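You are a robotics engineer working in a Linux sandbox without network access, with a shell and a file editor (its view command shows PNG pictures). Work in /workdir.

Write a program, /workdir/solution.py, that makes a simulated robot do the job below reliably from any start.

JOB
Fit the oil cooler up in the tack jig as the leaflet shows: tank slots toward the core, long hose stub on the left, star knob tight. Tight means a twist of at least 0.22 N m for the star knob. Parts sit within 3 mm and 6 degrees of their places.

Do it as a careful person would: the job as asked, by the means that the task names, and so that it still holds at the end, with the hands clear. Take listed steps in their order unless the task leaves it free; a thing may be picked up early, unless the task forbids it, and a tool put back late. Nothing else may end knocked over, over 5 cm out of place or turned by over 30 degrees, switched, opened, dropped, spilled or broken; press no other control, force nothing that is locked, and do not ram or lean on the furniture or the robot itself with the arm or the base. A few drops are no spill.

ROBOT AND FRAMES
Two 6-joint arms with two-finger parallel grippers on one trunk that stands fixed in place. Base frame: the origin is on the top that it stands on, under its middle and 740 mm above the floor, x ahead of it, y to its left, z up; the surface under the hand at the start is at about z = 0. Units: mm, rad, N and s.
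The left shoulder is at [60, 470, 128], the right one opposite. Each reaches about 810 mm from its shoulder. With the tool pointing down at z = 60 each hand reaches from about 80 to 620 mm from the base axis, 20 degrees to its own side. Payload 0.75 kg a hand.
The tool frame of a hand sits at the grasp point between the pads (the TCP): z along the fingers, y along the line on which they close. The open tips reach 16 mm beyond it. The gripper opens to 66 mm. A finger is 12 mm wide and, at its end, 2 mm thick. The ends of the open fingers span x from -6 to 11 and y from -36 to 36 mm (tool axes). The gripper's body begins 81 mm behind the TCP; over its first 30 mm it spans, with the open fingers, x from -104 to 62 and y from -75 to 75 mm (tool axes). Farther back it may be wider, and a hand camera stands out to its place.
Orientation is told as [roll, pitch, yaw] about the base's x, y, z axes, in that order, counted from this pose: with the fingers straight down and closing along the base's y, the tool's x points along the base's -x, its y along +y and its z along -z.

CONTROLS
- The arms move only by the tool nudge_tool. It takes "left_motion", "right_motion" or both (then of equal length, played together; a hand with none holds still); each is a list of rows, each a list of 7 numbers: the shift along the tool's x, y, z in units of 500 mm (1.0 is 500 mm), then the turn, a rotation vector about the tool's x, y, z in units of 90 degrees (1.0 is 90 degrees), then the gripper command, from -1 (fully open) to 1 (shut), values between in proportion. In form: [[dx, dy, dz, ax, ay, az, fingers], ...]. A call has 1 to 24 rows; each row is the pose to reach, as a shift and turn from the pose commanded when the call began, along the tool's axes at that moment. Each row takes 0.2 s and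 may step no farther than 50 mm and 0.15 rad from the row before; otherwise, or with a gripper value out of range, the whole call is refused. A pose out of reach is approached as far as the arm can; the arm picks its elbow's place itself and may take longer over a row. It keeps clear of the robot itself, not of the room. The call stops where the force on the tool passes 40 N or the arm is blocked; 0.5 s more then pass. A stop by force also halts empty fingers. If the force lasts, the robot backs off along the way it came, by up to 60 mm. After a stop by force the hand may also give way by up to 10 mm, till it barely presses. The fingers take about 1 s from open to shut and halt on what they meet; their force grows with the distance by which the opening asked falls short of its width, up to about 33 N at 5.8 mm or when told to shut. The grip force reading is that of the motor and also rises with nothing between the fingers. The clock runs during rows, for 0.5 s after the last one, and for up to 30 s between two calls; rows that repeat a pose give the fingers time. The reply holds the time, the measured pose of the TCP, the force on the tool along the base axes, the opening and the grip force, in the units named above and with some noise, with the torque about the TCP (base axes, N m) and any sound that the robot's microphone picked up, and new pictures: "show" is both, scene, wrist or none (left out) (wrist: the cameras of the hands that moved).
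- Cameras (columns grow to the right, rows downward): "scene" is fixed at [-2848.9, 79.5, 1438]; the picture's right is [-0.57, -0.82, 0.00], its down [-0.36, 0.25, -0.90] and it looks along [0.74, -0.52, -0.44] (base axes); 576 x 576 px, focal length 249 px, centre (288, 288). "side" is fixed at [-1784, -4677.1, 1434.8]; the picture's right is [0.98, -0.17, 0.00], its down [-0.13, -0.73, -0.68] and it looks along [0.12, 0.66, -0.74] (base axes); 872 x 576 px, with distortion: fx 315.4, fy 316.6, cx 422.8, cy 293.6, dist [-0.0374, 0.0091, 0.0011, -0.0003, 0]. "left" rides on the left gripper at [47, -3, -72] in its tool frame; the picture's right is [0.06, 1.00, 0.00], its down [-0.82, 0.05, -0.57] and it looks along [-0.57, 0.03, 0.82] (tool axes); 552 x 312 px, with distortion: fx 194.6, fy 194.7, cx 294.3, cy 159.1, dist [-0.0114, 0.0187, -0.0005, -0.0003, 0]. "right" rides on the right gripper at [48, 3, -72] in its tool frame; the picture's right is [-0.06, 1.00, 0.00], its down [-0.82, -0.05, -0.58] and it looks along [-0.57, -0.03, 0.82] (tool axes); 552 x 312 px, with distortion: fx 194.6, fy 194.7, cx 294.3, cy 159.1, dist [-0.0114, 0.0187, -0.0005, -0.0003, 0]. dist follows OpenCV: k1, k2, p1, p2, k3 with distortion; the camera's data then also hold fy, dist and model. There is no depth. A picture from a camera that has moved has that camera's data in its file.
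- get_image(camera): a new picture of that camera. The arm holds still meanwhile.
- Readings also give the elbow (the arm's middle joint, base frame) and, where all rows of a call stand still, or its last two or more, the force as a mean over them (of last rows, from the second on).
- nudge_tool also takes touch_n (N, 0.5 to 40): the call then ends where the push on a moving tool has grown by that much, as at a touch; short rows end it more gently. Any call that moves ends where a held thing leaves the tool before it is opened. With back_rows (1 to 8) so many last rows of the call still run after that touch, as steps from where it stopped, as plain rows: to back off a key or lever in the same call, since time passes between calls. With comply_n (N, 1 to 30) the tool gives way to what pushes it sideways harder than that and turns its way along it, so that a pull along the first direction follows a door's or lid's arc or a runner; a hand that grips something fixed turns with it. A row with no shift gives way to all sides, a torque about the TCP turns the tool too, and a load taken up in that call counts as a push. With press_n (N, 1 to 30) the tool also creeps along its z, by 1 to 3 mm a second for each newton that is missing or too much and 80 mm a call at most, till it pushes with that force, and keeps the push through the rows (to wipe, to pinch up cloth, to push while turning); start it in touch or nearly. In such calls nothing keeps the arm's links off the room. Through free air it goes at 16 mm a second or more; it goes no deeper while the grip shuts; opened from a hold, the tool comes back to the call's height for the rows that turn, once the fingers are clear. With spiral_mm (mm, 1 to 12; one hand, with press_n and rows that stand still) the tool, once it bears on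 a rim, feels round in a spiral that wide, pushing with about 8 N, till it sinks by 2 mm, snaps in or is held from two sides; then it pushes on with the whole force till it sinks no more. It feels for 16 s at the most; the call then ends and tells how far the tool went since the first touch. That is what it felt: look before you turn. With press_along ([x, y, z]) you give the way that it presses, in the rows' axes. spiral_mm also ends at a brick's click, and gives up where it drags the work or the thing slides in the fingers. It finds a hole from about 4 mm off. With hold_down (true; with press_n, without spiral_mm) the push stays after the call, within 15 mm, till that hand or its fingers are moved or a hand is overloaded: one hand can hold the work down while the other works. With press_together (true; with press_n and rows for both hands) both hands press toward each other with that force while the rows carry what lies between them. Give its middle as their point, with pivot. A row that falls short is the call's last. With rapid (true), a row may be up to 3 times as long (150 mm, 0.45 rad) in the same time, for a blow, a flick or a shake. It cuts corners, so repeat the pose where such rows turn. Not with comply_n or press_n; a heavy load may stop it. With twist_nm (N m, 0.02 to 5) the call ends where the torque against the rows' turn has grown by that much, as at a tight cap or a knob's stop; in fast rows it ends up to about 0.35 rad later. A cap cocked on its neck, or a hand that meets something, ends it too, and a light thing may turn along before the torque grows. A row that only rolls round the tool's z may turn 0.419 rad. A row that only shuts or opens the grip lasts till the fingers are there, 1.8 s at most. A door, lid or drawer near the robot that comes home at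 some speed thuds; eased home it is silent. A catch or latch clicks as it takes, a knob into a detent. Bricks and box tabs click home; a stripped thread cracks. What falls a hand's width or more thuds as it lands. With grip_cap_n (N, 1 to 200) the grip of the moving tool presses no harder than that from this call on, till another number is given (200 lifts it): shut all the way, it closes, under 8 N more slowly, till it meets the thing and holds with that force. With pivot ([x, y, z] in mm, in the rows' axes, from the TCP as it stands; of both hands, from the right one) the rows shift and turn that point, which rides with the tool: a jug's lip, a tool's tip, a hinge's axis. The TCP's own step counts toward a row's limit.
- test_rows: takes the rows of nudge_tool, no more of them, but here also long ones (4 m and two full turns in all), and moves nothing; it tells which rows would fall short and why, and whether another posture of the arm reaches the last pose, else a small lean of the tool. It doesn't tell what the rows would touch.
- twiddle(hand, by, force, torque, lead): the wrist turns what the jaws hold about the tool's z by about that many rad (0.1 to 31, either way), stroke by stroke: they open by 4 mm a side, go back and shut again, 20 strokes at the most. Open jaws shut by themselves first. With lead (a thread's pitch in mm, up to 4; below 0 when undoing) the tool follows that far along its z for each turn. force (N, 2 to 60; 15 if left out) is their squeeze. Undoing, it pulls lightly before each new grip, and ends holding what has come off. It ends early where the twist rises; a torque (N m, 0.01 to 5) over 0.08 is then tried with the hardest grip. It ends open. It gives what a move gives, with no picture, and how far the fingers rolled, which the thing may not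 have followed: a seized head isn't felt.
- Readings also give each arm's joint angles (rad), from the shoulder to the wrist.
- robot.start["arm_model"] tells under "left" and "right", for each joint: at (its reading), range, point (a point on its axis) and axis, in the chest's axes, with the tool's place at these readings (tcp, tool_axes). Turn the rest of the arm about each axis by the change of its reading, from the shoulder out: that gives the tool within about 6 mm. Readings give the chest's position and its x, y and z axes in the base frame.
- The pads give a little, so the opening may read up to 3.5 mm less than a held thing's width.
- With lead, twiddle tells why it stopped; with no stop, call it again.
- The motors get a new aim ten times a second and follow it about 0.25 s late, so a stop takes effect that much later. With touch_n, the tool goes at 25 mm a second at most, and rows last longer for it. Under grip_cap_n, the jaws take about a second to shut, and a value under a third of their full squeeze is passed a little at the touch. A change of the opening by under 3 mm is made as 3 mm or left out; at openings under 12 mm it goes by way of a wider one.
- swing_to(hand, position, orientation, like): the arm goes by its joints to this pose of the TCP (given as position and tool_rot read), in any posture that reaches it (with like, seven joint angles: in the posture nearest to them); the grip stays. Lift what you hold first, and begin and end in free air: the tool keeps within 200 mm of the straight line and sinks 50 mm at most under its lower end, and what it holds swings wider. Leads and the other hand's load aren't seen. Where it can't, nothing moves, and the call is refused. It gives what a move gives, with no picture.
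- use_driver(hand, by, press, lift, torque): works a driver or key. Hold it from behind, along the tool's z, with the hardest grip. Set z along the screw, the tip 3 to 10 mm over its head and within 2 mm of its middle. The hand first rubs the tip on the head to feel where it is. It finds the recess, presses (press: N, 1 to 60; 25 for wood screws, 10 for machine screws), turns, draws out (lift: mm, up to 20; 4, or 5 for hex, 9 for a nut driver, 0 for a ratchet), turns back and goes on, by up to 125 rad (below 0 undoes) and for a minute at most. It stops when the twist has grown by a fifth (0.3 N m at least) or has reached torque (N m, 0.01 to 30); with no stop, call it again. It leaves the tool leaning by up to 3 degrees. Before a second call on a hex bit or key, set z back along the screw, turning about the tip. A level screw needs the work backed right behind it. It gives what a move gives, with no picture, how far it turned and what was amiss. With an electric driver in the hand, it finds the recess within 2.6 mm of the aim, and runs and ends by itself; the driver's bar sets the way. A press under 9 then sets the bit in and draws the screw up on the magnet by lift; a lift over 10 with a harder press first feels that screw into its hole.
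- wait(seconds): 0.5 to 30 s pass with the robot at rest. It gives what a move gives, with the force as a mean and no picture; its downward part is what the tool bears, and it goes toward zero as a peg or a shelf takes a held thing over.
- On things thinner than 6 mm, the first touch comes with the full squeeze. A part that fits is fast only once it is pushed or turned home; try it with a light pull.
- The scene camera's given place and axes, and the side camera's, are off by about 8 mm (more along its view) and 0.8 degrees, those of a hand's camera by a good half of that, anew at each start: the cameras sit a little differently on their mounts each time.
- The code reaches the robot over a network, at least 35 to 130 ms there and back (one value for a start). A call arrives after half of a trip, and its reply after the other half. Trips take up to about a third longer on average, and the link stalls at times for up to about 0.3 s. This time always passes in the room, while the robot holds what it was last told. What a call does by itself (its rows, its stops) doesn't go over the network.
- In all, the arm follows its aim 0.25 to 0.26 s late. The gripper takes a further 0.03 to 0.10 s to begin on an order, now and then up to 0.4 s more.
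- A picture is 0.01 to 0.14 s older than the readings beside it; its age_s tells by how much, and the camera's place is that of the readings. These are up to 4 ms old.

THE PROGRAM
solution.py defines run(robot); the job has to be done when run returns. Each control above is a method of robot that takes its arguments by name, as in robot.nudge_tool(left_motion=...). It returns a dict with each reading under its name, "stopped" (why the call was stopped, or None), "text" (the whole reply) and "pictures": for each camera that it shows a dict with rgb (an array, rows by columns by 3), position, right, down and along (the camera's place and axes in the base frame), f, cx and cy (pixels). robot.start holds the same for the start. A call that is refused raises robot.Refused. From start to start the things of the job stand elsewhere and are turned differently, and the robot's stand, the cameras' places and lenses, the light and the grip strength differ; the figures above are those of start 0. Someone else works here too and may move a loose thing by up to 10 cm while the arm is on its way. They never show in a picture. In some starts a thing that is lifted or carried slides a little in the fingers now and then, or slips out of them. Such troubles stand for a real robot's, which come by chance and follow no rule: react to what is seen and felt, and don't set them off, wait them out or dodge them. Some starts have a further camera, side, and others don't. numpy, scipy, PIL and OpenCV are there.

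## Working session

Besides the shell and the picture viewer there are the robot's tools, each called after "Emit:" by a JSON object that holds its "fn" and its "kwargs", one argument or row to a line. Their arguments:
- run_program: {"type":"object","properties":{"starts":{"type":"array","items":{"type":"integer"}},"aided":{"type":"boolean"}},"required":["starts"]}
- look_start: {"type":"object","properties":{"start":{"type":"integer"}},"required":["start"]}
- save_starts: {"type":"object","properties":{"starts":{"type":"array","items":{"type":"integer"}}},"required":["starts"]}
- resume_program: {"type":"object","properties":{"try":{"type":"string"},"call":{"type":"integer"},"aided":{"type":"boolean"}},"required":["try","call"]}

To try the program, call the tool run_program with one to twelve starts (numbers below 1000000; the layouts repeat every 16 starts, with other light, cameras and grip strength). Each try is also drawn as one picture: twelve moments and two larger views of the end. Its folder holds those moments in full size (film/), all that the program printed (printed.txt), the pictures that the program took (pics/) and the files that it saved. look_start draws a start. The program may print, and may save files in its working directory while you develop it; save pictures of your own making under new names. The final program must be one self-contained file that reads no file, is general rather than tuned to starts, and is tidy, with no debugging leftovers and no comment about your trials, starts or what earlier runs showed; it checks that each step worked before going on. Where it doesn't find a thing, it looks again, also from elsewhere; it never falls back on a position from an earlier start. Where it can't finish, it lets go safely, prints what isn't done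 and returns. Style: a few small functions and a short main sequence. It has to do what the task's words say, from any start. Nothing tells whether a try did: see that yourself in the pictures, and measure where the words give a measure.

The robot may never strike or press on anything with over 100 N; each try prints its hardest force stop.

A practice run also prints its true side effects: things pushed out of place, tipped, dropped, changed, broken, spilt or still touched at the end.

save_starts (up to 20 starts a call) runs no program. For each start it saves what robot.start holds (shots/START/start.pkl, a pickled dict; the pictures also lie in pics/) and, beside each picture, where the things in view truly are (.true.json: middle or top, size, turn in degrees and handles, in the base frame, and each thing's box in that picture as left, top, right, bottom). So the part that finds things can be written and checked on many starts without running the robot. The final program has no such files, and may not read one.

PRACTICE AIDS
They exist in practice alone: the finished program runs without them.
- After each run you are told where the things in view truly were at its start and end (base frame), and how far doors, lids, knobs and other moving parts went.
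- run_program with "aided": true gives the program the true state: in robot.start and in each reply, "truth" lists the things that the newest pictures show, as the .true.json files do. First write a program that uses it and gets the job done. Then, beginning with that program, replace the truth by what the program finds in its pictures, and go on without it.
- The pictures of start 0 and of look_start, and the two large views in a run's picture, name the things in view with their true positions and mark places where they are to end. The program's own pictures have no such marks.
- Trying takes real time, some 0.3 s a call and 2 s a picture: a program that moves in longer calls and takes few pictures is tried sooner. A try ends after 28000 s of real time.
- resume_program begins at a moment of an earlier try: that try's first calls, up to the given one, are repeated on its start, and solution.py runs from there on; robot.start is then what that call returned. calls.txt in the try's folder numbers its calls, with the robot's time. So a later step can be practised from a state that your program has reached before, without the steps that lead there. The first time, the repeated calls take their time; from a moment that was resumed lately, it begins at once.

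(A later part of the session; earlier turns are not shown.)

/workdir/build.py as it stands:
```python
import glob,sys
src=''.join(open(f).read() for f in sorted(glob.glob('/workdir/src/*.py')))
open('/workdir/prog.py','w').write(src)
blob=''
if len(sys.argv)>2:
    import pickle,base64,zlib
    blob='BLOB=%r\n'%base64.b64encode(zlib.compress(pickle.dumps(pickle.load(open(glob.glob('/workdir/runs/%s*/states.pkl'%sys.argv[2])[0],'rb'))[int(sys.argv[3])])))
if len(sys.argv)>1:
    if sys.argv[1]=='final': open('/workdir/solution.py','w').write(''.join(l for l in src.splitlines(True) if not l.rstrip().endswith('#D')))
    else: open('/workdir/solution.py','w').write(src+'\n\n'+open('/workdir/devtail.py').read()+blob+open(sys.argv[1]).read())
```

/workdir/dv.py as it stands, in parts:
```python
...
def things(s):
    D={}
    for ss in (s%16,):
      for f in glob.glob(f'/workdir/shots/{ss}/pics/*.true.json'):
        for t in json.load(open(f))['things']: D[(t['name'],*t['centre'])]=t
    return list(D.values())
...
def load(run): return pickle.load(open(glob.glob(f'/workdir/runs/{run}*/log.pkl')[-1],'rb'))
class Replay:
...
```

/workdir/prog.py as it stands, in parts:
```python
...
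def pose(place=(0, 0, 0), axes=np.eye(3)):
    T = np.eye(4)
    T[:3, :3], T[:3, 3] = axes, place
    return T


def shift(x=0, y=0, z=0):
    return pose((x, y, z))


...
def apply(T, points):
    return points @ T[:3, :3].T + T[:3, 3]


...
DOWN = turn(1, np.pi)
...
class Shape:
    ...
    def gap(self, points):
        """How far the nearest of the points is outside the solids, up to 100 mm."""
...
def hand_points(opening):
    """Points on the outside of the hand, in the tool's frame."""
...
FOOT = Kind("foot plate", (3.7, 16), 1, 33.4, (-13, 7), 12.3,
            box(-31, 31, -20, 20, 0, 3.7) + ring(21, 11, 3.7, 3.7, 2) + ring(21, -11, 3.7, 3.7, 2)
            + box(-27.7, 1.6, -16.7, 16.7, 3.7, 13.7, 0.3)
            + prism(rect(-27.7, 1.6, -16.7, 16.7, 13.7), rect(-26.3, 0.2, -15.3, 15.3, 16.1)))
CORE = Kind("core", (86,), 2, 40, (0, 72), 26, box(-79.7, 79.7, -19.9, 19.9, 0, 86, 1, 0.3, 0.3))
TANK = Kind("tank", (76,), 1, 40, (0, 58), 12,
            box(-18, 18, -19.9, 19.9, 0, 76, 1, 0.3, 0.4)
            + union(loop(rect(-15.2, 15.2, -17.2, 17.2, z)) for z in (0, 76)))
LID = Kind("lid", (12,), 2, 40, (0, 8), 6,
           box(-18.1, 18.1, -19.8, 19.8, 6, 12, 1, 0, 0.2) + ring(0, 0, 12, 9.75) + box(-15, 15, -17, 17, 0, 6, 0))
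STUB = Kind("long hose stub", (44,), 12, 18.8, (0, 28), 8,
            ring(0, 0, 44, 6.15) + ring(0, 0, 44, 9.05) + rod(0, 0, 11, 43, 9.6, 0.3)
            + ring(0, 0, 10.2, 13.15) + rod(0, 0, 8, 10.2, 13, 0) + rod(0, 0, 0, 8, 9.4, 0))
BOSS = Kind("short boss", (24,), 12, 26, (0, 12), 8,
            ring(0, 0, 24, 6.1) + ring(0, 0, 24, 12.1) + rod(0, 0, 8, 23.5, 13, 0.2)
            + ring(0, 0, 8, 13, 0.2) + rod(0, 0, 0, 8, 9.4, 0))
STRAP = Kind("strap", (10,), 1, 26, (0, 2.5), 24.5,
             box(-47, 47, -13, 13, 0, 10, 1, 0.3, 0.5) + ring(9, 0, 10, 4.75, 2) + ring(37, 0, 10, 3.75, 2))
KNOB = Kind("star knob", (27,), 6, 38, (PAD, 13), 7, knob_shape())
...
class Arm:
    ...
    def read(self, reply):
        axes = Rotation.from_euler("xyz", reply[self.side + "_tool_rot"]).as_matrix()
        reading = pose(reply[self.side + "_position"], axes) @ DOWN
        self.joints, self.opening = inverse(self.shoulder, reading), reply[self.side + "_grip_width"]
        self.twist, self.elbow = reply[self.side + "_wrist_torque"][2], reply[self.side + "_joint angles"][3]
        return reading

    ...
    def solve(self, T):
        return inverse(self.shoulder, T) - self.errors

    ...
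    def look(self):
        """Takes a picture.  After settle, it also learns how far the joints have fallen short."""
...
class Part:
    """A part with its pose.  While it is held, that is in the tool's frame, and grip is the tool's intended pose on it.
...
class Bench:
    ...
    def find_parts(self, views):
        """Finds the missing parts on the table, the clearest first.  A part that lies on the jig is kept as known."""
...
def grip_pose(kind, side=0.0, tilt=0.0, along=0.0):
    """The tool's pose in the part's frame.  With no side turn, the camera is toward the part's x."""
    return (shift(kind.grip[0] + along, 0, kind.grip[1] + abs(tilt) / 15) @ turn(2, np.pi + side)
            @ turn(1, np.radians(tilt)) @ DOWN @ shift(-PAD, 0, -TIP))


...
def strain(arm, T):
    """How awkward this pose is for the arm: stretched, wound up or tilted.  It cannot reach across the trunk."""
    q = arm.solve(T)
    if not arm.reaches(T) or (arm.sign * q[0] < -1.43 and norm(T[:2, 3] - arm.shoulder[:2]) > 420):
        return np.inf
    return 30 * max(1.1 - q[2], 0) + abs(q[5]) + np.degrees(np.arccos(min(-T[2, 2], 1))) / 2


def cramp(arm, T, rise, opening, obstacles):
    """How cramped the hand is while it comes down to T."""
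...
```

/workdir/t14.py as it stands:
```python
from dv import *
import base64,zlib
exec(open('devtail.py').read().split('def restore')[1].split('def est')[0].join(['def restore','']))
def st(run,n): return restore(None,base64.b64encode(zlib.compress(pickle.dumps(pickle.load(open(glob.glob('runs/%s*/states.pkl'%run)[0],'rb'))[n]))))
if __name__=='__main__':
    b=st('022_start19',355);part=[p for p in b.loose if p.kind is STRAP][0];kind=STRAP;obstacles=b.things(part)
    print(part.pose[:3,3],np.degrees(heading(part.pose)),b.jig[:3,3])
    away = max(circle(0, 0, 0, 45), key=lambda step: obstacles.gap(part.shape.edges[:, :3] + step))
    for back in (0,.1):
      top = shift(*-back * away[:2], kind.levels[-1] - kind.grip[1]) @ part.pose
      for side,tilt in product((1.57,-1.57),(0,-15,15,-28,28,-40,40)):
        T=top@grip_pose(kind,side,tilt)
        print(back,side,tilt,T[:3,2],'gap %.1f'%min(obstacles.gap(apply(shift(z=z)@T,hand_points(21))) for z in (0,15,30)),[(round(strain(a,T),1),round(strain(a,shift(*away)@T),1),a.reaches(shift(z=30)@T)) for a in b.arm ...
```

```bash
cd /workdir && cat src/a_geometry.py src/c_arm.py; cat devtail.py x_r.py x_all.py
```

```text
"""Fits the oil cooler up in its tack jig, guided by the two hand cameras.

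Every thing is a wire model that is fitted to the edges in the pictures.  The fingers and the jig calibrate
the cameras and the arms.  Poses are 4 x 4 matrices in the base frame; lengths are in mm, angles in rad.
"""
from collections import Counter, namedtuple
from contextlib import suppress
from copy import copy
from functools import cached_property, lru_cache
from itertools import product

import cv2
import numpy as np
from numpy.linalg import inv, norm, solve
from scipy.spatial import ConvexHull
from scipy.spatial.transform import Rotation


NOTES=[] #D
def note(*a): #D
    NOTES.append(' '.join('%.2f'%x if isinstance(x,(float,np.floating)) else str(x) for x in a)) #D
def est(*a): pass #D
def dg(x): return np.r_[x[:3],np.degrees(x[3:])].round(1) #D
def shown(view,*items): NOTES.append((view,items)) #D
class Trouble(Exception):
    """A step did not work."""


# ---------------------------------------------------------------- poses

def pose(place=(0, 0, 0), axes=np.eye(3)):
    T = np.eye(4)
    T[:3, :3], T[:3, 3] = axes, place
    return T


def shift(x=0, y=0, z=0):
    return pose((x, y, z))


def turn(axis, angle):
    """The turn about axis 0, 1 or 2."""
    i, j, T = (axis + 1) % 3, (axis + 2) % 3, np.eye(4)
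    T[i, i], T[i, j], T[j, i], T[j, j] = np.cos(angle), -np.sin(angle), np.sin(angle), np.cos(angle)
    return T


def motion(x):
    """The pose for a shift and a rotation vector."""
    return pose(x[:3], cv2.Rodrigues(np.array(x[3:], float))[0])


def offset(A, B):
    """The shift and rotation vector from A to B, in A's axes."""
    D = inv(A) @ B
    return np.r_[D[:3, 3], Rotation.from_matrix(D[:3, :3]).as_rotvec()]


def motions(xs):
    Ts = np.tile(np.eye(4), (len(xs), 1, 1))
    Ts[:, :3, :3], Ts[:, :3, 3] = Rotation.from_rotvec(xs[:, 3:]).as_matrix(), xs[:, :3]
    return Ts


def apply(T, points):
    return points @ T[:3, :3].T + T[:3, 3]


def apart(A, B):
    return norm(A[:2, 3] - B[:2, 3])


def heading(T):
    return np.arctan2(T[1, 0], T[0, 0])


def level(T):
    """The pose that stands flat on the table under T."""
    return shift(*T[:2, 3]) @ turn(2, heading(T))


DOWN = turn(1, np.pi)


# ---------------------------------------------------------------- models

class Shape:
    """Points on edges (place, direction, normal if it is a round side's outline, weight) and convex solids."""

    def __init__(self, edges=np.zeros((0, 10)), solids=()):
        self.edges, self.solids = edges, list(solids)

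    def __add__(self, other):
        return Shape(np.vstack([self.edges, other.edges]), self.solids + other.solids)

    def at(self, T):
        R, e = T[:3, :3], self.edges
        return Shape(np.c_[apply(T, e[:, :3]), e[:, 3:6] @ R.T, e[:, 6:9] @ R.T, e[:, 9]],
                     [planes @ inv(T) for planes in self.solids])

    @cached_property
    def planes(self):
        return np.vstack(self.solids).astype(np.float32), np.cumsum([0] + [len(s) for s in self.solids[:-1]])

    @cached_property
    def corners(self):
        """The corners of the box round the edges, down to z = 0."""
        points = np.vstack([self.edges[:, :3], (0, 0, 0)])
        return np.array(list(product(*zip(points.min(0), points.max(0)))))

    def gap(self, points):
        """How far the nearest of the points is outside the solids, up to 100 mm."""
        planes, first = self.planes
        low, high = points.min(0), points.max(0)
        bounds = planes[:, :3].clip(0) @ low + planes[:, :3].clip(None, 0) @ high + planes[:, 3]
        gap, points = 100.0, np.vstack([points.T, np.ones(len(points))])
        for bound, k in sorted(zip(np.maximum.reduceat(bounds, first), range(len(first)))):
            if bound < gap:
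                gap = min(gap, (self.solids[k] @ points).max(0).min())
        return gap

    def hides(self, eye, points):
        if not self.solids:
            return np.zeros(len(points), bool)
        planes, first = self.planes
        slope = planes[:, :3] @ (points - eye).T.astype(np.float32) + np.float32(1e-9)
        meet = -(planes @ np.float32([*eye, 1]) + np.float32(0.25))[:, None] / slope
        enter = np.maximum.reduceat(meet * (slope < 0), first)
        return (enter < np.minimum.reduceat(np.where(slope > 0, meet, np.float32(1)), first).clip(None, 1)).any(0)


def union(shapes):
    return sum(shapes, Shape())


def line(a, b, weight=1.0, normal=(0, 0, 0)):
    along = np.subtract(b, a)
    count = max(1, round(norm(along) / 2)) if weight else 0
    places = a + np.outer(np.arange(count) + 0.5, along / max(count, 1))
    return Shape(np.c_[places, np.tile([*along / norm(along), *normal, weight], (count, 1))])


def loop(corners, weight=1.0):
    return union(line(a, b, weight) for a, b in zip(corners, np.roll(corners, -1, 0)))


def rect(x0, x1, y0, y1, z):
    return np.array([[x0, y0, z], [x1, y0, z], [x1, y1, z], [x0, y1, z]], float)


def circle(x, y, z, radius, angles=np.arange(12) * np.pi / 6):
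    return np.c_[x + radius * np.cos(angles), y + radius * np.sin(angles), np.full(len(angles), z)]


def ring(x, y, z, radius, weight=1.0, start=0.0, sweep=2 * np.pi):
    count = max(2, round(max(radius / 2, 1.6) * sweep))
    angles = start + (np.arange(count) + 0.5) * sweep / count
    return Shape(np.c_[circle(x, y, z, radius, angles), circle(0, 0, 0, 1, angles + np.pi / 2),
                       np.tile([0, 0, 0, weight], (count, 1))])


def solid(*corners):
    return Shape(solids=[np.unique(ConvexHull(np.vstack(corners)).equations.round(6), axis=0)])


def prism(lower, upper, top=1.0, side=0.0, bottom=0.0):
    sides = union(line(a, b, side) for a, b in zip(lower, upper))
    return loop(upper, top) + sides + loop(lower, bottom) + solid(lower, upper)


def box(x0, x1, y0, y1, z0, z1, *weights):
    return prism(rect(x0, x1, y0, y1, z0), rect(x0, x1, y0, y1, z1), *weights)


def rod(x, y, z0, z1, radius, weight=1.0):
    sides = union(line((x, y, z0) + radius * n, (x, y, z1) + radius * n, weight, n)
                  for n in circle(0, 0, 0, 1, np.arange(16) * np.pi / 8))
    return sides + solid(circle(x, y, z0, radius), circle(x, y, z1, radius))


def jig_shape():
    """The jig, with its origin on the table under the core's middle, y along the core and x toward the post."""
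    shape = box(-45, 90, -155, 155, 0, 11.8, 1, 0, 0.3) + box(60.4, 79.8, -13.7, 13.7, 12, 98, 1, 0.5, 0.3)
    shape += rod(42, 0, 12, 121, 4, 0.4) + ring(42, 0, 122.5, 3) + rod(70, 0, 98, 110, 3) + ring(70, 0, 112.4, 1.6)
    profile = [(20.7, 12), (34.5, 12), (34.5, 38.1), (24.7, 38.1), (20.7, 32.2)]
    for a, b in product((1, -1), repeat=2):
        shape += prism(*(np.array([(a * x, b * y, z) for x, z in profile]) for y in (40.2, 63.9)), 1, 1, 1)
        shape += rod(a * 11, b * 133, 12, 22, 3, 0.5) + ring(a * 11, b * 133, 24.3, 1.6, 0.5)
    return shape


def knob_shape():
    lobe = ring(14.9, 0, 27, 4.95, 0.7, -1.4, 2.8) + ring(0, 0, 27, 15.2, 0.7, 0.36, 0.33)
    lobe += ring(14.9, 0, 14.8, 6, 1, -1.7, 3.4) + rod(15, 0, 15.3, 25.5, 5.3, 0)
    lobes = union(lobe.at(turn(2, k * np.pi / 3)) for k in range(6))
    return lobes + ring(0, 0, 27, 4.35, 2) + rod(0, 0, 24, 27, 15.2, 0) + rod(0, 0, 0, 24, 10, 0)


def finger_shape(opening):
    """The outline of both fingers in the tool's frame."""
    shape = Shape()
    for side in (1, -1):
        def at(x, y, z):
            return x, side * (opening / 2 + y), z
        shape += line(at(8.8, 1.7, 13.7), at(17.5, 21.1, -30)) + line(at(-1.1, -0.2, 13.7), at(-18.9, 4.8, -35))
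        shape += line(at(8.8, -0.2, 13.7), at(-1.1, -0.2, 13.7), 3)
    return shape


@lru_cache
def hand_points(opening):
    """Points on the outside of the hand, in the tool's frame."""
    def skin(near, far, spacing):
        rims = [np.vstack([np.linspace(a, b, int(np.ptp(far, axis=0).max() / spacing) + 2)
                           for a, b in zip(corners, np.roll(corners, -1, 0))]) for corners in (near, far)]
        return np.vstack(np.linspace(*rims, int((near[0, 2] - far[0, 2]) / spacing) + 2))
    finger = np.vstack([skin(rect(-3, 9, 0, 2.5, TIP), rect(-21, 21, 0, 25, -40), 6),
                        skin(rect(-21, 21, 0, 25, -40), rect(-26, 26, 0, 25, -81), 9)]) + (0, opening / 2, 0)
    body = [(-32, 32, -75, 75, -81, -115), (-104, -32, -28, 28, -92, -140), (32, 62, -20, 20, -62, -110)]
    return np.vstack([finger, finger * (1, -1, 1)]
                     + [skin(rect(*b[:4], b[4]), rect(*b[:4], b[5]), 12) for b in body])


TIP, PAD = 15.0, 3.5        # the fingertips' middle along the tool's z and x
JIG = jig_shape()
LEAFLET = line((0, -210, 0), (0, 210, 0)) + solid(rect(0, 195, -212, 212, 0), rect(85, 105, -212, 212, 267))
ROBOT = rod(0, 0, 0, 600, 68, 0) + rod(60, 470, 0, 30, 105, 0) + rod(60, -470, 0, 30, 105, 0)
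CLUTTER = solid(rect(-200, 900, -900, 900, 0), rect(-200, 900, -900, 900, 65))      # room for things not seen

# levels: heights of the clearest edges.  turns: how many ways round it fits.  width, grip: between the fingers,
# and the fingertips' x and z on it.  depth: how far it goes down from the first touch to its seat.
Kind = namedtuple("Kind", "name levels turns width grip depth shape")
FOOT = Kind("foot plate", (3.7, 16), 1, 33.4, (-13, 7), 12.3,
            box(-31, 31, -20, 20, 0, 3.7) + ring(21, 11, 3.7, 3.7, 2) + ring(21, -11, 3.7, 3.7, 2)
            + box(-27.7, 1.6, -16.7, 16.7, 3.7, 13.7, 0.3)
            + prism(rect(-27.7, 1.6, -16.7, 16.7, 13.7), rect(-26.3, 0.2, -15.3, 15.3, 16.1)))
CORE = Kind("core", (86,), 2, 40, (0, 72), 26, box(-79.7, 79.7, -19.9, 19.9, 0, 86, 1, 0.3, 0.3))
TANK = Kind("tank", (76,), 1, 40, (0, 58), 12,
            box(-18, 18, -19.9, 19.9, 0, 76, 1, 0.3, 0.4)
            + union(loop(rect(-15.2, 15.2, -17.2, 17.2, z)) for z in (0, 76)))
LID = Kind("lid", (12,), 2, 40, (0, 8), 6,
           box(-18.1, 18.1, -19.8, 19.8, 6, 12, 1, 0, 0.2) + ring(0, 0, 12, 9.75) + box(-15, 15, -17, 17, 0, 6, 0))
STUB = Kind("long hose stub", (44,), 12, 18.8, (0, 28), 8,
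            ring(0, 0, 44, 6.15) + ring(0, 0, 44, 9.05) + rod(0, 0, 11, 43, 9.6, 0.3)
            + ring(0, 0, 10.2, 13.15) + rod(0, 0, 8, 10.2, 13, 0) + rod(0, 0, 0, 8, 9.4, 0))
BOSS = Kind("short boss", (24,), 12, 26, (0, 12), 8,
            ring(0, 0, 24, 6.1) + ring(0, 0, 24, 12.1) + rod(0, 0, 8, 23.5, 13, 0.2)
            + ring(0, 0, 8, 13, 0.2) + rod(0, 0, 0, 8, 9.4, 0))
STRAP = Kind("strap", (10,), 1, 26, (0, 2.5), 24.5,
             box(-47, 47, -13, 13, 0, 10, 1, 0.3, 0.5) + ring(9, 0, 10, 4.75, 2) + ring(37, 0, 10, 3.75, 2))
KNOB = Kind("star knob", (27,), 6, 38, (PAD, 13), 7, knob_shape())
STACKED = LID, STUB, BOSS       # these sit in another part, which can shift and rock

# The two ways in which a tank may lie on its side, each with its level.
FALLEN = [(shift(-38, 0, z / 2) @ turn(1, np.pi / 2) @ turn(2, k * np.pi / 2), (z,)) for k, z in enumerate((36, 40))]


# ---------------------------------------------------------------- the arms

UPPER_ARM, ELBOW_LEAD, FOREARM, HAND = 305.94, np.arctan(0.2), 300.0, 199.7
JOINT_MIN = np.array([-2.7, -1.8, 0.38, -1.7, 0.1, -3.03])
JOINT_MAX = np.array([2.7, 1.21, 3.09, 1.7, 2.19, 3.03])
SLACK = np.array([2, 11, 7, 4, 6, 3]) / 1000        # how far friction holds each joint back
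SAG = np.array([0, 17, 8, 0, 0, 0]) / 1000          # how far weight draws it on
FULL_OPENING = 66.0


def forward(shoulder, q):
    return (pose(shoulder) @ turn(2, q[0]) @ turn(1, q[1]) @ shift(60, 0, 300) @ turn(1, q[2] - np.pi / 2)
            @ shift(FOREARM) @ turn(0, q[3]) @ turn(1, q[4]) @ turn(0, q[5]) @ shift(HAND) @ turn(1, np.pi / 2))


def inverse(shoulder, T):
    wrist = T[:3, 3] - HAND * T[:3, 2] - shoulder
    span = min(norm(wrist), UPPER_ARM + FOREARM - 0.01)
    lead = np.arccos((UPPER_ARM ** 2 + span ** 2 - FOREARM ** 2) / (2 * UPPER_ARM * span))
    bend = np.arccos((span ** 2 - UPPER_ARM ** 2 - FOREARM ** 2) / (2 * UPPER_ARM * FOREARM))
    q = np.arctan2(wrist[1], wrist[0]), np.arctan2(norm(wrist[:2]), wrist[2]) - lead - ELBOW_LEAD, bend + ELBOW_LEAD
    M = (turn(2, q[0]) @ turn(1, q[1] + q[2] - np.pi / 2)).T[:3, :3] @ T[:3, :3] @ turn(1, -np.pi / 2)[:3, :3]
    return np.r_[q, np.arctan2(M[1, 0], -M[2, 0]), np.arccos(M[0, 0].clip(-1, 1)), np.arctan2(M[0, 1], M[0, 2])]


def camera_pose(picture):
    axes = np.c_[picture["right"], picture["down"], picture["along"]]
    return pose(picture["position"], Rotation.from_matrix(axes).as_matrix())


class Arm:
    """One arm.  Its poses are true ones: the readings with the calibrated joint errors added."""

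    def __init__(self, robot, side):
        self.robot, self.side = robot, side
        self.sign = 1 if side == "left" else -1
        self.shoulder = np.array([60.0, 470 * self.sign, 128])
        self.errors, self.trim, self.grip = np.zeros(6), -SAG, FULL_OPENING
        self.aim, self.wanted, self.load, self.tried = self.read(robot.start), None, None, []
        self.mount = self.given_mount = inv(self.aim) @ camera_pose(robot.start["pictures"][side])

    def read(self, reply):
        axes = Rotation.from_euler("xyz", reply[self.side + "_tool_rot"]).as_matrix()
        reading = pose(reply[self.side + "_position"], axes) @ DOWN
        self.joints, self.opening = inverse(self.shoulder, reading), reply[self.side + "_grip_width"]
        self.twist, self.elbow = reply[self.side + "_wrist_torque"][2], reply[self.side + "_joint angles"][3]
        return reading

    def true(self, joints):
        return forward(self.shoulder, joints + self.errors)

    @property
    def tool(self):
        return self.true(self.joints)

    @property
    def cargo(self):
        return self.load.shape.at(self.tool) if self.load else Shape()

    def above(self, T):
        return self.tool[2, 3] - T[2, 3]

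    def solve(self, T):
        return inverse(self.shoulder, T) - self.errors

    def reaches(self, T, margin=0.1):
        q = self.solve(T)
        return (q > JOINT_MIN + margin).all() and (q < JOINT_MAX - margin).all()

    def look(self):
        """Takes a picture.  After settle, it also learns how far the joints have fallen short."""
        picture = self.robot.get_image(camera=self.side)["pictures"][self.side]
        self.joints = (self.joints + inverse(self.shoulder, camera_pose(picture) @ inv(self.given_mount))) / 2
        if self.wanted is not None:
            short, self.wanted = (self.wanted - self.joints).clip(-0.03, 0.03), None
            self.trim = self.trim + short - 0.4 * short.clip(-0.003, 0.003)
        return View(self, picture)

    def nudge(self, poses, **options):
        """Commands these poses, one row each.  Returns why the arm stopped short, or None."""
        fingers = 1 - 2 * self.grip / FULL_OPENING
        rows = np.array([[*offset(self.aim, T) / np.repeat([500, np.pi / 2], 3), fingers] for T in poses])
        reply = self.robot.nudge_tool(**{self.side + "_motion": rows.round(9).tolist()}, **options)
        reading = self.read(reply)
        self.aim, self.wanted = reading if reply["stopped"] else poses[-1], None
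        if "out of reach" in reply["text"]:
            self.aim = forward(self.shoulder, self.joints + self.trim)
            raise Trouble("the %s arm does not reach far enough" % self.side)
        if self.load and not self.holds(self.load.kind):
            lost, self.load = self.load, None
            raise Trouble("the %s has left the hand" % lost.kind.name)
        return reply["stopped"]

    def play(self, path, pace=1.0, **options):
        """Commands these joint angles one after the other.  Returns why the arm stopped short, or None."""
        poses, last = [], inverse(self.shoulder, self.aim)
        for q in np.clip(path, JOINT_MIN, JOINT_MAX):
            course = [forward(self.shoulder, between) for between in np.linspace(last, q, 9)]
            steps = np.array([offset(a, b) for a, b in zip(course, course[1:])]) / np.repeat([45, 0.14], 3)
            count = int(8 * norm(steps.reshape(-1, 3), axis=1).max() / pace) + 1
            poses += [forward(self.shoulder, between) for between in np.linspace(last, q, count + 1)[1:]]
            last = q
        for first in range(0, len(poses), 24):
            stopped = self.nudge(poses[first:first + 24], **options)
            if stopped:
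                return stopped
        return None

    def go(self, path):
        if self.play(path):
            raise Trouble("the %s arm met something on its way" % self.side)

    def swing(self, q):
        """Commands these joint angles outright, whatever the command and the posture were, if there is a way."""
        T = forward(self.shoulder, q)
        angles = Rotation.from_matrix((T @ DOWN)[:3, :3]).as_euler("xyz")
        with suppress(self.robot.Refused):
            reply = self.robot.swing_to(hand=self.side, position=T[:3, 3].tolist(), orientation=angles.tolist(),
                                        like=np.insert(q, 2, 0).tolist())
            reading = self.read(reply)
            self.aim = reading if reply["stopped"] else T

    def relax(self):
        """Commands the hand to where it is, so that it neither presses nor creeps on."""
        self.go([self.joints + self.trim])

        self.relax()
        self.grip = min(opening, FULL_OPENING)
        self.nudge([self.aim] * 5)

    def holds(self, kind):
        return -7 < self.opening - kind.width < 4

    def lead(self, T):
        """How far each joint's command has to be ahead while the tool sinks at T."""
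        return SLACK * np.where(self.solve(T) - self.solve(shift(z=2) @ T) > -2e-4, 1, -1)

    def settle(self, T, way=()):
        """Comes down on T slowly, with every joint's slack taken up the same way."""
        q, lead = self.solve(T) + self.trim, self.lead(T)
        back = self.solve(shift(z=4) @ T) + self.trim - 0.003 * np.sign(lead)
        if not self.reaches(T, 0):
            raise Trouble("the %s arm does not reach far enough" % self.side)
        self.go([*way, *[back - 1.5 * lead] * 3, *np.linspace(back, q, 4) + lead, q + lead])
        self.wanted = self.solve(T)

    def sink(self, T, depth, step):
        """Goes straight down from T, step mm at a time, as long as the hand follows."""
        lead, done = self.trim + self.lead(T), 0
        for reach in np.linspace(0, depth, int(np.ceil(depth / step / 5)) + 1)[1:]:
            path = [self.solve(shift(z=-z) @ T) + lead for z in (*np.linspace(done, reach, 6)[1:], reach)]
            if self.play(path) or self.above(T) > 11 - reach:
                break
            done = reach

    def feel_in(self):
        """Presses lightly and feels round in a spiral till the load sinks into its seat."""
        self.relax()
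        self.nudge([self.aim] * 2, press_n=6, spiral_mm=4, press_along=(-self.tool[2, :3]).tolist())
        self.swing(self.joints + self.trim)

    def rise(self, *heights):
        """Goes straight up through these heights above where the hand is."""
        start = self.tool
        self.go([self.solve(self.raised(start, start[2, 3] + z)) + self.trim for z in heights])

    def raised(self, T, z):
        """T at height z, drawn in toward the shoulder if it would be out of reach."""
        T = shift(z=z - T[2, 3]) @ T
        wrist = T[:3, 3] - HAND * T[:3, 2] - self.shoulder
        return shift(*wrist[:2] * min(0, np.sqrt(594 ** 2 - wrist[2] ** 2) / norm(wrist[:2]) - 1)) @ T

    def climb(self, T, z, detour):
        """The joint angles from T up to height z and then, with a detour, out to where it is clear of the trunk."""
        rise = max(z - T[2, 3], 0)
        poses = [self.raised(T, T[2, 3] + h) for h in np.linspace(0, rise, int(rise / 30) + 2)]
        poses.append(self.raised(shift(detour * max(220 - T[0, 3], 0)) @ T, T[2, 3] + rise))
        return np.unwrap([self.solve(P) for P in poses], axis=0).clip(JOINT_MIN, JOINT_MAX)

    def route(self, goal, obstacles):
        """The commands for the lowest way up, across and down to the goal that keeps the hand and its load clear."""
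        start, points, obstacles = self.tool, hand_points(max(self.grip, round(self.opening))), obstacles + CLUTTER
        if self.load:
            points = np.vstack([points, self.load.shape.edges[:, :3], apply(self.load.pose, self.load.kind.shape.corners)])
        for margin, z, detour in product((12, 1), np.arange(95, 330, 15), (False, True)):
            up, down = self.climb(start, z, detour), self.climb(goal, z, detour)[::-1]
            corners = [*up[-2:], *down[:2]]
            across = np.vstack([np.linspace(a, b, int(abs(a - b).max() / 0.05) + 2) for a, b in zip(corners, corners[1:])])
            if all(obstacles.gap(apply(shift(z=-15) @ self.true(q), points)) > margin for q in across):
                self.last_route=(margin,z,detour) #D
                return np.vstack([up[1:], down[:-1]]) + self.trim
        raise Trouble("there is no free way for the %s arm" % self.side)
import pickle,time,traceback,os
np.set_printoptions(suppress=True,linewidth=200,precision=2)
LOG=[]
class Spy:
    def __init__(s,r): s.r=r;s.start=r.start;s.Refused=r.Refused;LOG.append(('start',{},s.slim(r.start)))
    def slim(s,o): return {k:({c:p for c,p in v.items() if c in('left','right')} if k=='pictures' and v else v) for k,v in o.items()}
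    def __getattr__(s,n):
        f=getattr(s.r,n)
        def g(**k):
            o=f(**k);LOG.append((n,k,s.slim(o)))
            extra=[l for l in o['text'].split('\n') if l and not l.startswith(('t:','left_','right_','chest','left joints','right joints','head pan','truth'))]
            if (extra and n!='get_image') or o['stopped']: note('   [%d %s]'%(len(LOG)-1,n),o['stopped'],extra)
            return o
        return g
def shown(view,*items):
    im=cv2.resize(view.image.clip(0,255).astype(np.uint8)[...,::-1],None,fx=2,fy=2,interpolation=cv2.INTER_CUBIC)
    for k,it in enumerate(items):
        _,uv,_,_=view.visible(it[0],it[1],it[2] if len(it)>2 else Shape())
        for u in (uv+.5)*2-.5: cv2.circle(im,(int(u[0]*16),int(u[1]*16)),10,[(0,255,0),(255,0,255),(255,255,0),(0,255,255)][k%4],-1,cv2.LINE_8,4)
    cv2.imwrite('v%03d.jpg'%(len(LOG)-1),im)
_note=note
def note(*a): _note('#%d'%(len(LOG)-1),*a)
def true_pose(T):
    t=LOG[-1][2].get('truth') or []
    t=t['things'] if isinstance(t,dict) else t
    if not t: return ''
    t=min(t,key=lambda t:norm(np.array(t['centre'][:2])-T[:2,3]));return (t['name'],t['centre'],t['yaw'])
def dev(f):
    def run(robot):
        try: f(Spy(robot))
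        except Exception: traceback.print_exc(file=__import__('sys').stdout)
        finally:
            pickle.dump(LOG,open('log.pkl','wb'));open('notes.txt','w').write('\n'.join(NOTES)+'\n')
            print('t',LOG[-1][2].get('t'),'calls',len(LOG),'cpu %.0f'%time.process_time())
    return run
def restore(robot,blob):
    import base64,zlib
    d=pickle.loads(zlib.decompress(base64.b64decode(blob)));b=Bench.__new__(Bench);b.arms=[]
    for x in d['arms']:
        a=Arm.__new__(Arm);a.__dict__.update(x);a.robot=robot;b.arms.append(a)
    K={k.name:k for k in(FOOT,CORE,TANK,LID,STUB,BOSS,STRAP,KNOB)}
    def part(n,T,r,g): p=Part(K[n],T);p.sure=r;p.grip=g;return p
    for a in b.arms: a.load=a.load and part(*a.load)
    b.jig=d['jig'];b.leaflet=Shape(*d['leaflet']);b.loose=[part(*p) for p in d['loose']];b.fitted=[part(*p) for p in d['fitted']]
    b.last_taken=max(b.arms,key=lambda a:a.tool[2,3]<250).tried[-1]
    return b
def est(b,kind,T):
    t=LOG[-1][2].get('truth') or []
    if not t: return
    J=shift(248,50) if b.jig[0,3]>225 else shift(198,100);T=J@inv(b.jig)@T@shift(z=kind.levels[-1]/2)
    t=min(t,key=lambda t:norm(np.array(t['centre'])-T[:3,3]));NOTES[-1]+=' EST %s %s'%(kind.name.split()[-1],(T[:3,:3].T@(T[:3,3]-t['centre'])).round(1))
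_run=run
@dev
def run(robot):
    global Bench
    b=restore(robot,BLOB);Bench=lambda r:b
    for a in b.arms: a.elbow=robot.start[a.side+'_joint angles'][3]
    _run(robot)
run=dev(run)
```

```bash
cd /workdir && cat src/b_vision.py; ls runs | tail -30; cat runs/030*/printed.txt | cut -c1-220 | head -60
```

```text
# ---------------------------------------------------------------- fitting models to pictures

Fit = namedtuple("Fit", "pose quality seen information")


class View:
    """A picture of a hand's camera, with the arm's joint readings and the part that the fingers leave free."""

    def __init__(self, arm, picture):
        self.arm, self.joints, self.opening = arm, arm.joints, arm.opening
        self.image = picture["rgb"] * np.float32(100 / max(np.median(picture["rgb"][:120]), 40))
        self.focal = np.array([picture["f"], picture["fy"]])
        self.centre = np.array([picture["cx"], picture["cy"]]) - 0.5
        self.distortion = picture["dist"]
        self.update()

    def update(self):
        """Takes the camera's pose and the fingers' place in the picture from the arm's calibration."""
        self.camera = self.arm.true(self.joints) @ self.arm.mount
        self.free = np.ones(self.image.shape[:2], np.uint8)
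        outline = np.array([(-1.1, -0.2, 13.7), (8.8, -0.2, 13.7), (8.8, 1.7, 13.7), (18.5, 23, -35), (22, 22, -43)])
        for side in (1, -1):
            corners = np.vstack([(-23, 6, -46), outline]) + (0, self.opening / 2, 0)
            uv = self.project(apply(inv(self.arm.mount), corners * (1, side, 1)))
            uv = np.vstack([uv, uv[-1] + (side * 500, 0), (uv[-1, 0] + side * 500, 999), uv[0] + 5 * (uv[0] - uv[1])])
            cv2.fillPoly(self.free, [uv.round().astype(np.int32)], 0)
        self.free = cv2.erode(self.free, np.ones((7, 7), np.uint8))

    def project(self, points):
        """Pixels of points that are given in the camera's frame."""
        x, y = (points[..., k] / np.maximum(points[..., 2], 1) for k in (0, 1))
        k1, k2, p1, p2 = self.distortion[:4]
        r = np.minimum(x * x + y * y, 6)
        scale = 1 + k1 * r + k2 * r * r + 2 * p1 * y + 2 * p2 * x
        return np.stack([x * scale + p2 * r, y * scale + p1 * r], -1) * self.focal + self.centre

    def pixels(self, points):
        return self.project(apply(inv(self.camera), points))

    def sample(self, uv, image=None):
        uv = uv.astype(np.float32)
        return cv2.remap(self.image if image is None else image, uv[..., 0], uv[..., 1],
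                         cv2.INTER_CUBIC if image is None else cv2.INTER_NEAREST)

    def cells(self, uv):
        """The rows and columns nearest to these pixels."""
        return tuple(uv[..., k].clip(0, self.free.shape[1 - k] - 1).round().astype(int) for k in (1, 0))

    def shows(self, uv, before_fingers=False):
        inside = ((uv > 4) & (uv < np.subtract(self.free.shape[::-1], 5))).all(-1)
        return inside & ((self.free[self.cells(uv)] > 0) | before_fingers)

    @cached_property
    def edge_maps(self):
        """For eight directions, how clearly each pixel lies near an edge with that normal."""
        strength, angle = edge_field(cv2.GaussianBlur(self.image, (0, 0), 0.7))
        energies = (strength * np.maximum(2 * np.cos(angle - k * np.pi / 4) - 1, 0) for k in range(8))
        return np.array([cv2.GaussianBlur(e / (e + 36), (0, 0), 1.4) for e in energies])

    def visible(self, shape, T, others):
        """The shape's visible edge points, with their pixels, their normals in the picture and their weights."""
        to_camera, eye = inv(self.camera) @ T, (inv(T) @ self.camera)[:3, 3]
        edges, sight = shape.edges, shape.edges[:, :3] - eye
        edges = edges[abs((edges[:, 6:9] * sight).sum(1)) < 0.195 * norm(sight, axis=1)]
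        inside = apply(to_camera, edges[:, :3])
        between = abs(apply(self.arm.mount, inside)[:, 1]) < self.opening / 2 + 1.5
        edges = edges[self.shows(self.project(inside), between) & (inside[:, 2] > 15)]
        edges = edges[~shape.hides(eye, edges[:, :3]) & ~others.hides(self.camera[:3, 3], apply(T, edges[:, :3]))]
        uv = self.project(apply(to_camera, edges[:, :3]))
        along = self.project(apply(to_camera, edges[:, :3] + edges[:, 3:6])) - uv
        length = norm(along, axis=1) + 1e-9
        return edges[:, :3], uv, along[:, ::-1] * (1, -1) / length[:, None], edges[:, 9] * np.minimum(length, 1)

    def match(self, shape, T, others, reach):
        """For each visible point: how its pixel follows the pose, how far off the edge is, and two weights."""
        points, uv, normal, weight = self.visible(shape, T, others)
        if not len(points):
            return np.zeros((0, 9))
        steps = np.arange(-reach - 1, reach + 1.1, 0.5)
        across = uv[:, None] + steps[:, None] * normal[:, None]
        profile = sum(self.sample(across + k * normal[:, None, ::-1] * (1, -1)) for k in (-1, 0, 1)) / 3
        slope, steps = norm(profile[:, 2:] - profile[:, :-2], axis=2), steps[2:-2]
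        a, b, c = slope[:, :-2], slope[:, 1:-1], slope[:, 2:]
        peaks = b * (b >= a) * (b > c)
        best = np.arange(len(b)), (peaks * np.exp(-(steps / reach) ** 2)).argmax(1)
        error = steps[best[1]] + 0.25 * (a - c)[best] / np.minimum((a - 2 * b + c)[best], -1e-6)
        to_camera = inv(self.camera) @ T
        inside = apply(to_camera, points)
        pull = normal * self.focal / inside[:, 2:]
        pull = np.c_[pull, -(pull * inside[:, :2]).sum(1) / inside[:, 2]] @ to_camera[:3, :3]
        clear = peaks[best] ** 2 / (peaks[best] ** 2 + 100)
        return np.c_[pull, np.cross(points, pull), error * (clear > 0), weight * clear, weight]

    def score(self, shape, T, others, changes):
        """How well the shape's edges meet the picture's after each of the changes of its pose."""
        points, _, normal, weight = self.visible(shape, T, others)
        every = slice(None, None, len(points) // 250 + 1)
        direction = (np.arctan2(normal[every, 1], normal[every, 0]) * 8 / np.pi).round().astype(int) % 8
        moved = (inv(self.camera) @ T @ changes).astype(np.float32)
        uv = self.project(points[every].astype(np.float32) @ moved[:, :3, :3].transpose(0, 2, 1) + moved[:, None, :3, 3])
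        return self.edge_maps[(direction, *self.cells(uv))] @ weight[every]


def edge_field(image):
    """The energy of the colour gradient and twice its direction."""
    gx, gy = cv2.Sobel(image, -1, 1, 0) / 8, cv2.Sobel(image, -1, 0, 1) / 8
    return cv2.cartToPolar((gx * gx - gy * gy).sum(2), 2 * (gx * gy).sum(2))


def refine(views, shape, T, expected, spread, others=Shape(), reaches=(4, 3, 2, 2)):
    """Moves the shape from T onto the edges; spread tells how far it may be from the expected pose."""
    prior = np.diag(np.array(spread, float) ** -2)
    for reach in reaches:
        rows = np.vstack([view.match(shape, T, others, reach) for view in views])
        slopes, error, step = rows[:, :6], rows[:, 6], np.zeros(6)
        for _ in range(4):
            weight = rows[:, 7] / (1 + ((error - slopes @ step) / (0.3 * reach)) ** 2) ** 2
            information = slopes.T @ (slopes * weight[:, None])
            step = solve(information + prior, slopes.T @ (weight * error) - prior @ offset(expected, T))
        T = T @ motion(step)
    return Fit(T, weight.sum() / (rows[:, 8].sum() + 3), rows[:, 8].sum(), information)


def locate(view, shape, expected, spread, others=Shape()):
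    """The best fit of the shape, searched for coarsely and then finely within the spread round the expected pose."""
    draws = np.random.default_rng(0).normal(size=(3000, 6)) * spread
    coarse = draws[np.argsort(-view.score(shape, expected, others, motions(draws)))[:20]]
    fine = coarse[:, None] + 0.15 * draws[:100]
    scores = view.score(shape, expected, others, motions(fine.reshape(-1, 6))).reshape(20, 100)
    best = fine[range(20), scores.argmax(1)][np.argsort(-scores.max(1))[:3]]
    fits = [refine([view], shape, T, expected, spread, others) for T in (expected, *expected @ motions(best))]
    return max(fits, key=lambda fit: fit.quality * np.sqrt(fit.seen))


def sight(view, shape, spread, others=Shape()):
    """The camera's true pose, from a shape whose place in the base frame is known."""
    fit = locate(view, shape.at(inv(view.camera)), view.camera, spread, others)
    return fit._replace(pose=view.camera @ inv(fit.pose) @ view.camera)


# ---------------------------------------------------------------- searching the table

CELL = 2.0
TABLE_X, TABLE_Y = np.meshgrid(np.arange(-30, 680, CELL), np.arange(-500, 600, CELL), indexing="ij")


def from_above(view, z):
    """The picture as laid on the level plane at height z, and how well it shows each cell."""
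    points = np.dstack([TABLE_X, TABLE_Y, np.full_like(TABLE_X, z)]).astype(np.float32)
    uv, rays = view.pixels(points), points - view.camera[:3, 3].astype(np.float32)
    steepness = -rays[..., 2] / norm(rays, axis=2)
    return view.sample(uv), (view.shows(uv) * (steepness - 0.5).clip(0, 0.3)).astype(np.float32)


def edge_plan(views, z):
    """The edges on which the views agree at height z, as two maps: cosine and sine of twice their direction."""
    total, count = 0, 0.1
    for view in views:
        image, weight = from_above(view, z)
        energy, angle = edge_field(image)
        strength = weight * energy / (energy + 25)
        total, count = total + np.dstack([strength * np.cos(angle), strength * np.sin(angle)]), count + weight
    return cv2.GaussianBlur(total / count[..., None], (0, 0), 0.7)


def candidates(plans, shape, yaws, count):
    """The poses on the table, with their scores, at which the shape's level edges fit the edge plans best."""
    level = abs(shape.edges[:, 5]) < 0.1
    layers = [Shape(shape.edges[level & (abs(shape.edges[:, 2] - z) < 1.2)]) for z in plans]
    half, scores = int(norm(shape.edges[:, :2], axis=1).max() / CELL) + 1, []
    for yaw in yaws:
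        score = 0
        for layer, plan in zip(layers, plans.values()):
            edges, kernel = layer.at(turn(2, yaw)).edges, np.zeros((2 * half + 1, 2 * half + 1, 2), np.float32)
            angle, cells = 2 * np.arctan2(-edges[:, 4], edges[:, 3]), (edges[:, :2] / CELL + half).round().astype(int)
            np.add.at(kernel, tuple(cells.T), np.c_[np.cos(angle), np.sin(angle)] * edges[:, 9:])
            score += sum(cv2.filter2D(plan[..., k], -1, kernel[..., k]) for k in (0, 1))
        scores.append(score / np.float32(union(layers).edges[:, 9].sum()))
    best, which = np.max(scores, 0), np.argmax(scores, 0)
    peaks = np.argwhere(best == cv2.dilate(best, np.ones((15, 15))))
    peaks = peaks[np.argsort(-best[tuple(peaks.T)])[:count]]
    return [(best[i, j], shift(TABLE_X[i, j], TABLE_Y[i, j]) @ turn(2, yaws[which[i, j]])) for i, j in peaks]
022_start25
022_start28
023_start33
023_start34
023_start36
023_start37
023_start38
023_start39
023_start40
023_start42
023_start45
023_start47
024_start19
025_start19
026_start19
027_start19
028_start19
029_start48
029_start49
029_start50
029_start51
029_start52
029_start53
029_start54
029_start55
029_start56
029_start57
029_start58
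029_start59
030_start55
Trouble: a tank had fallen over.
Trouble: a tank had fallen over.
Trouble: a tank had fallen over.
Trouble: a tank had fallen over.
Trouble: a tank had fallen over.
Trouble: a tank had fallen over.
Trouble: a tank had fallen over.
Trouble: a tank had fallen over.
Trouble: a tank had fallen over.
Trouble: a tank had fallen over.
Trouble: a tank had fallen over.
Trouble: a tank had fallen over.
Trouble: a tank had fallen over.
Trouble: a tank had fallen over.
Not done: fitting the tank, fitting the lid, fitting the lid, fitting the long hose stub, fitting the short boss, fitting the strap, fitting the star knob, tightening the star knob.
t None calls 508 cpu 309
```

```bash
cd /workdir && export OMP_NUM_THREADS=1 OPENBLAS_NUM_THREADS=1 && python3 build.py && grep -n "found\|follow" runs/030*/notes.txt | head -12; cat dv.py; cat > t18.py <<'EOF'
from t14 import *
import os
if not os.path.exists('tmp/b55.pkl'):
    run,n0='029_start55',155
    r=Replay('030_start55');b=st(run,n0)
    for a in b.arms: a.robot=r
    imgs=[i for i,l in enumerate(r.log) if l[0]=='get_image']
    views=[]
    for i in imgs[:18]:
        side=r.log[i][1]['camera'];arm=b.arms[side=='right'];arm.wanted=None;arm.read(r.log[i-1][2]);r.i=i-1;views.append(arm.look())
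    b.find_parts(views)
    pickle.dump([(p.kind.name,p.pose) for p in b.loose],open('tmp/b55.pkl','wb'))
b=st('029_start55',155)
K={k.name:k for k in(FOOT,CORE,TANK,LID,STUB,BOSS,STRAP,KNOB)}
b.loose=[Part(K[n],T) for n,T in pickle.load(open('tmp/b55.pkl','rb'))]
if __name__=='__main__':
  for p in b.loose: print(p.kind.name,p.pose[:3,3],p.pose[:3,2])
  tank=[p for p in b.loose if p.kind is TANK and p.pose[2,2]<.5][0]
  ends=(tank.pose, tank.pose @ shift(z=TANK.levels[-1]) @ DOWN)
  obstacles=b.things(tank)
  for end in ends:
    print('end',end[:3,3],end[:3,2],end[:3,0])
    for k in range(4):
      for tilt in (-52,-40,40,52):
        g=grip_pose(TANK,k*np.pi/2,tilt);T=end@g
        if T[2,2]<-.3:
            print(k,tilt,T[:3,3],T[:3,2],T[:3,0],'low %.1f'%apply(T,hand_points(57))[:,2].min(),'gap %.1f'%obstacles.gap(apply(T,hand_points(57))),[(round(strain(a,T),1),round(cramp(a,T,38,57,obstacles),1),a.solve(T)) for a in b.arms[1:]])
EOF
python3 t18.py
```

```text
1:#39 follow [np.float64(0.429969969055528), np.float64(0.4301196999110042)] [ 0.2  0.2 -0.  -0.   0.  -0.1]
2:#39 found lid 0.78 [156. -64.] 0.00
3:#39 found short boss 0.78 [ 394. -250.] 0.00
4:#39 found strap 0.78 [418. 106.] 0.00
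5:#39 found tank 0.74 [ 422. -198.] 20.00
6:#39 found long hose stub 0.71 [246. 476.] 0.00
7:#39 found lid 0.70 [502.  66.] 0.00
8:#39 found star knob 0.55 [ 370. -314.] 0.00
10:#75 follow [np.float64(0.4224114392478238), np.float64(0.42202101356837063)] [ 0.  -0.1 -0.  -0.   0.  -0.1]
11:#75 found strap 0.77 [418. 106.] 0.00
12:#75 found lid 0.77 [158. -64.] 0.00
13:#75 found short boss 0.77 [ 394. -250.] 0.00
import sys;sys.path.insert(0,'/workdir')
from prog import *
import pickle,time,json,glob
from mont import mont
np.set_printoptions(suppress=True,linewidth=200,precision=2)
class R:pass
def drawn(view,items,sc=2,box=None,mask=True):
    im=view.image.clip(0,255).astype(np.uint8)[...,::-1].copy()
    if mask: im[view.free==0]=im[view.free==0]//2+np.uint8([50,0,0])
    im=cv2.resize(im,None,fx=sc,fy=sc,interpolation=cv2.INTER_CUBIC)
    for k,it in enumerate(items):
        _,uv,_,_=view.visible(it[0],it[1],it[2] if len(it)>2 else Shape())
        for u in (uv+.5)*sc-.5: cv2.circle(im,(int(u[0]*16),int(u[1]*16)),12,[(0,255,0),(255,0,255),(255,255,0),(0,255,255)][k%4],-1,cv2.LINE_8,4)
    if box is not None: im=im[int(box[2]*sc):int(box[3]*sc),int(box[0]*sc):int(box[1]*sc)]
    return im
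NAMES={'small core':'core','hold-down strap':'strap','foot plate':'foot plate','slotted tank':'tank','tank lid':'lid','long hose stub':'hose stub','short threaded boss':'boss','star knob':'star knob'}
def things(s):
    D={}
    for ss in (s%16,):
      for f in glob.glob(f'/workdir/shots/{ss}/pics/*.true.json'):
        for t in json.load(open(f))['things']: D[(t['name'],*t['centre'])]=t
    return list(D.values())
def truth(s):
    return [(NAMES[t['name']],shift(*t['centre'][:2])@turn(2,np.radians(t['yaw']+90*(t['name']=='hold-down strap')))) for t in things(s) if t['name'] in NAMES]
def load(run): return pickle.load(open(glob.glob(f'/workdir/runs/{run}*/log.pkl')[-1],'rb'))
class Replay:
    def __init__(s,run): s.log=load(run);s.start=s.log[0][2];s.i=0;s.Refused=Exception
    def __getattr__(s,n):
        def f(**k):
            s.i+=1
            if s.i>=len(s.log) or s.log[s.i][0]!=n: raise EOFError(s.i)
            return s.log[s.i][2]
        return f
def logged_truth(log):
    D={}
    for n,k,o in log:
        t=o.get('truth') or []
        for t in (t['things'] if isinstance(t,dict) else t):
            if t['name'] in NAMES: D[(t['name'],*t['centre'])]=t
    return [(NAMES[t['name']],shift(*t['centre'][:2])@turn(2,np.radians(t['yaw']+90*(t['name']=='hold-down strap')))) for t in D.values()]
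lid [157.08 -64.12   0.  ] [0. 0. 1.]
short boss [ 393.93 -248.69   -0.  ] [-0.  0.  1.]
strap [418.29 106.1   -0.  ] [-0. -0.  1.]
tank [ 385.02 -202.93   20.  ] [ 0.99  0.14 -0.  ]
long hose stub [245.64 475.61   0.  ] [ 0. -0.  1.]
lid [502.53  67.05  -0.  ] [-0.  0.  1.]
star knob [ 369.8  -314.61    0.  ] [ 0. -0.  1.]
end [ 385.02 -202.93   20.  ] [ 0.99  0.14 -0.  ] [-0.14  0.99  0.  ]
1 -52 [ 457.73 -192.46   29.67] [-0.61 -0.09 -0.79] [-0.78 -0.11  0.62] low 16.0 gap 31.0 [(inf, inf, array([0.51, 1.14, 0.46, 0.27, 2.15, 0.37]))]
1 -40 [ 458.66 -192.33   26.96] [-0.76 -0.11 -0.64] [-0.64 -0.09  0.77] low 6.4 gap 30.5 [(inf, inf, array([0.49, 1.33, 0.19, 0.41, 2.42, 0.46]))]
3 40 [ 454.21 -192.97   32.32] [-0.76 -0.11 -0.64] [ 0.64  0.09 -0.77] low 15.8 gap 43.1 [(inf, inf, array([ 0.49,  1.32,  0.19,  0.42,  2.42, -2.67]))]
3 52 [ 452.27 -193.25   33.98] [-0.61 -0.09 -0.79] [ 0.78  0.11 -0.62] low 16.6 gap 42.9 [(inf, inf, array([ 0.51,  1.09,  0.55,  0.27,  2.11, -2.78]))]
end [ 460.24 -192.1    20.  ] [-0.99 -0.14  0.  ] [ 0.14 -0.99 -0.  ]
1 -52 [ 387.53 -202.57   29.67] [ 0.61  0.09 -0.79] [0.78 0.11 0.62] low 16.0 gap -1.0 [(np.float64(20.5), inf, array([ 0.87,  0.21,  2.18, -1.13,  0.49, -1.52]))]
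1 -40 [ 386.59 -202.71   26.96] [ 0.76  0.11 -0.64] [0.64 0.09 0.77] low 6.4 gap -1.5 [(inf, inf, array([ 0.94,  0.25,  2.28, -1.7 ,  0.6 , -0.9 ]))]
3 40 [ 391.05 -202.07   32.32] [ 0.76  0.11 -0.64] [-0.64 -0.09 -0.77] low 15.8 gap -1.5 [(inf, inf, array([ 0.93,  0.25,  2.26, -1.68,  0.59,  2.21]))]
3 52 [ 392.99 -201.79   33.98] [ 0.61  0.09 -0.79] [-0.78 -0.11 -0.62] low 16.6 gap 0.3 [(np.float64(20.6), inf, array([ 0.86,  0.21,  2.16, -1.09,  0.49,  1.58]))]
```

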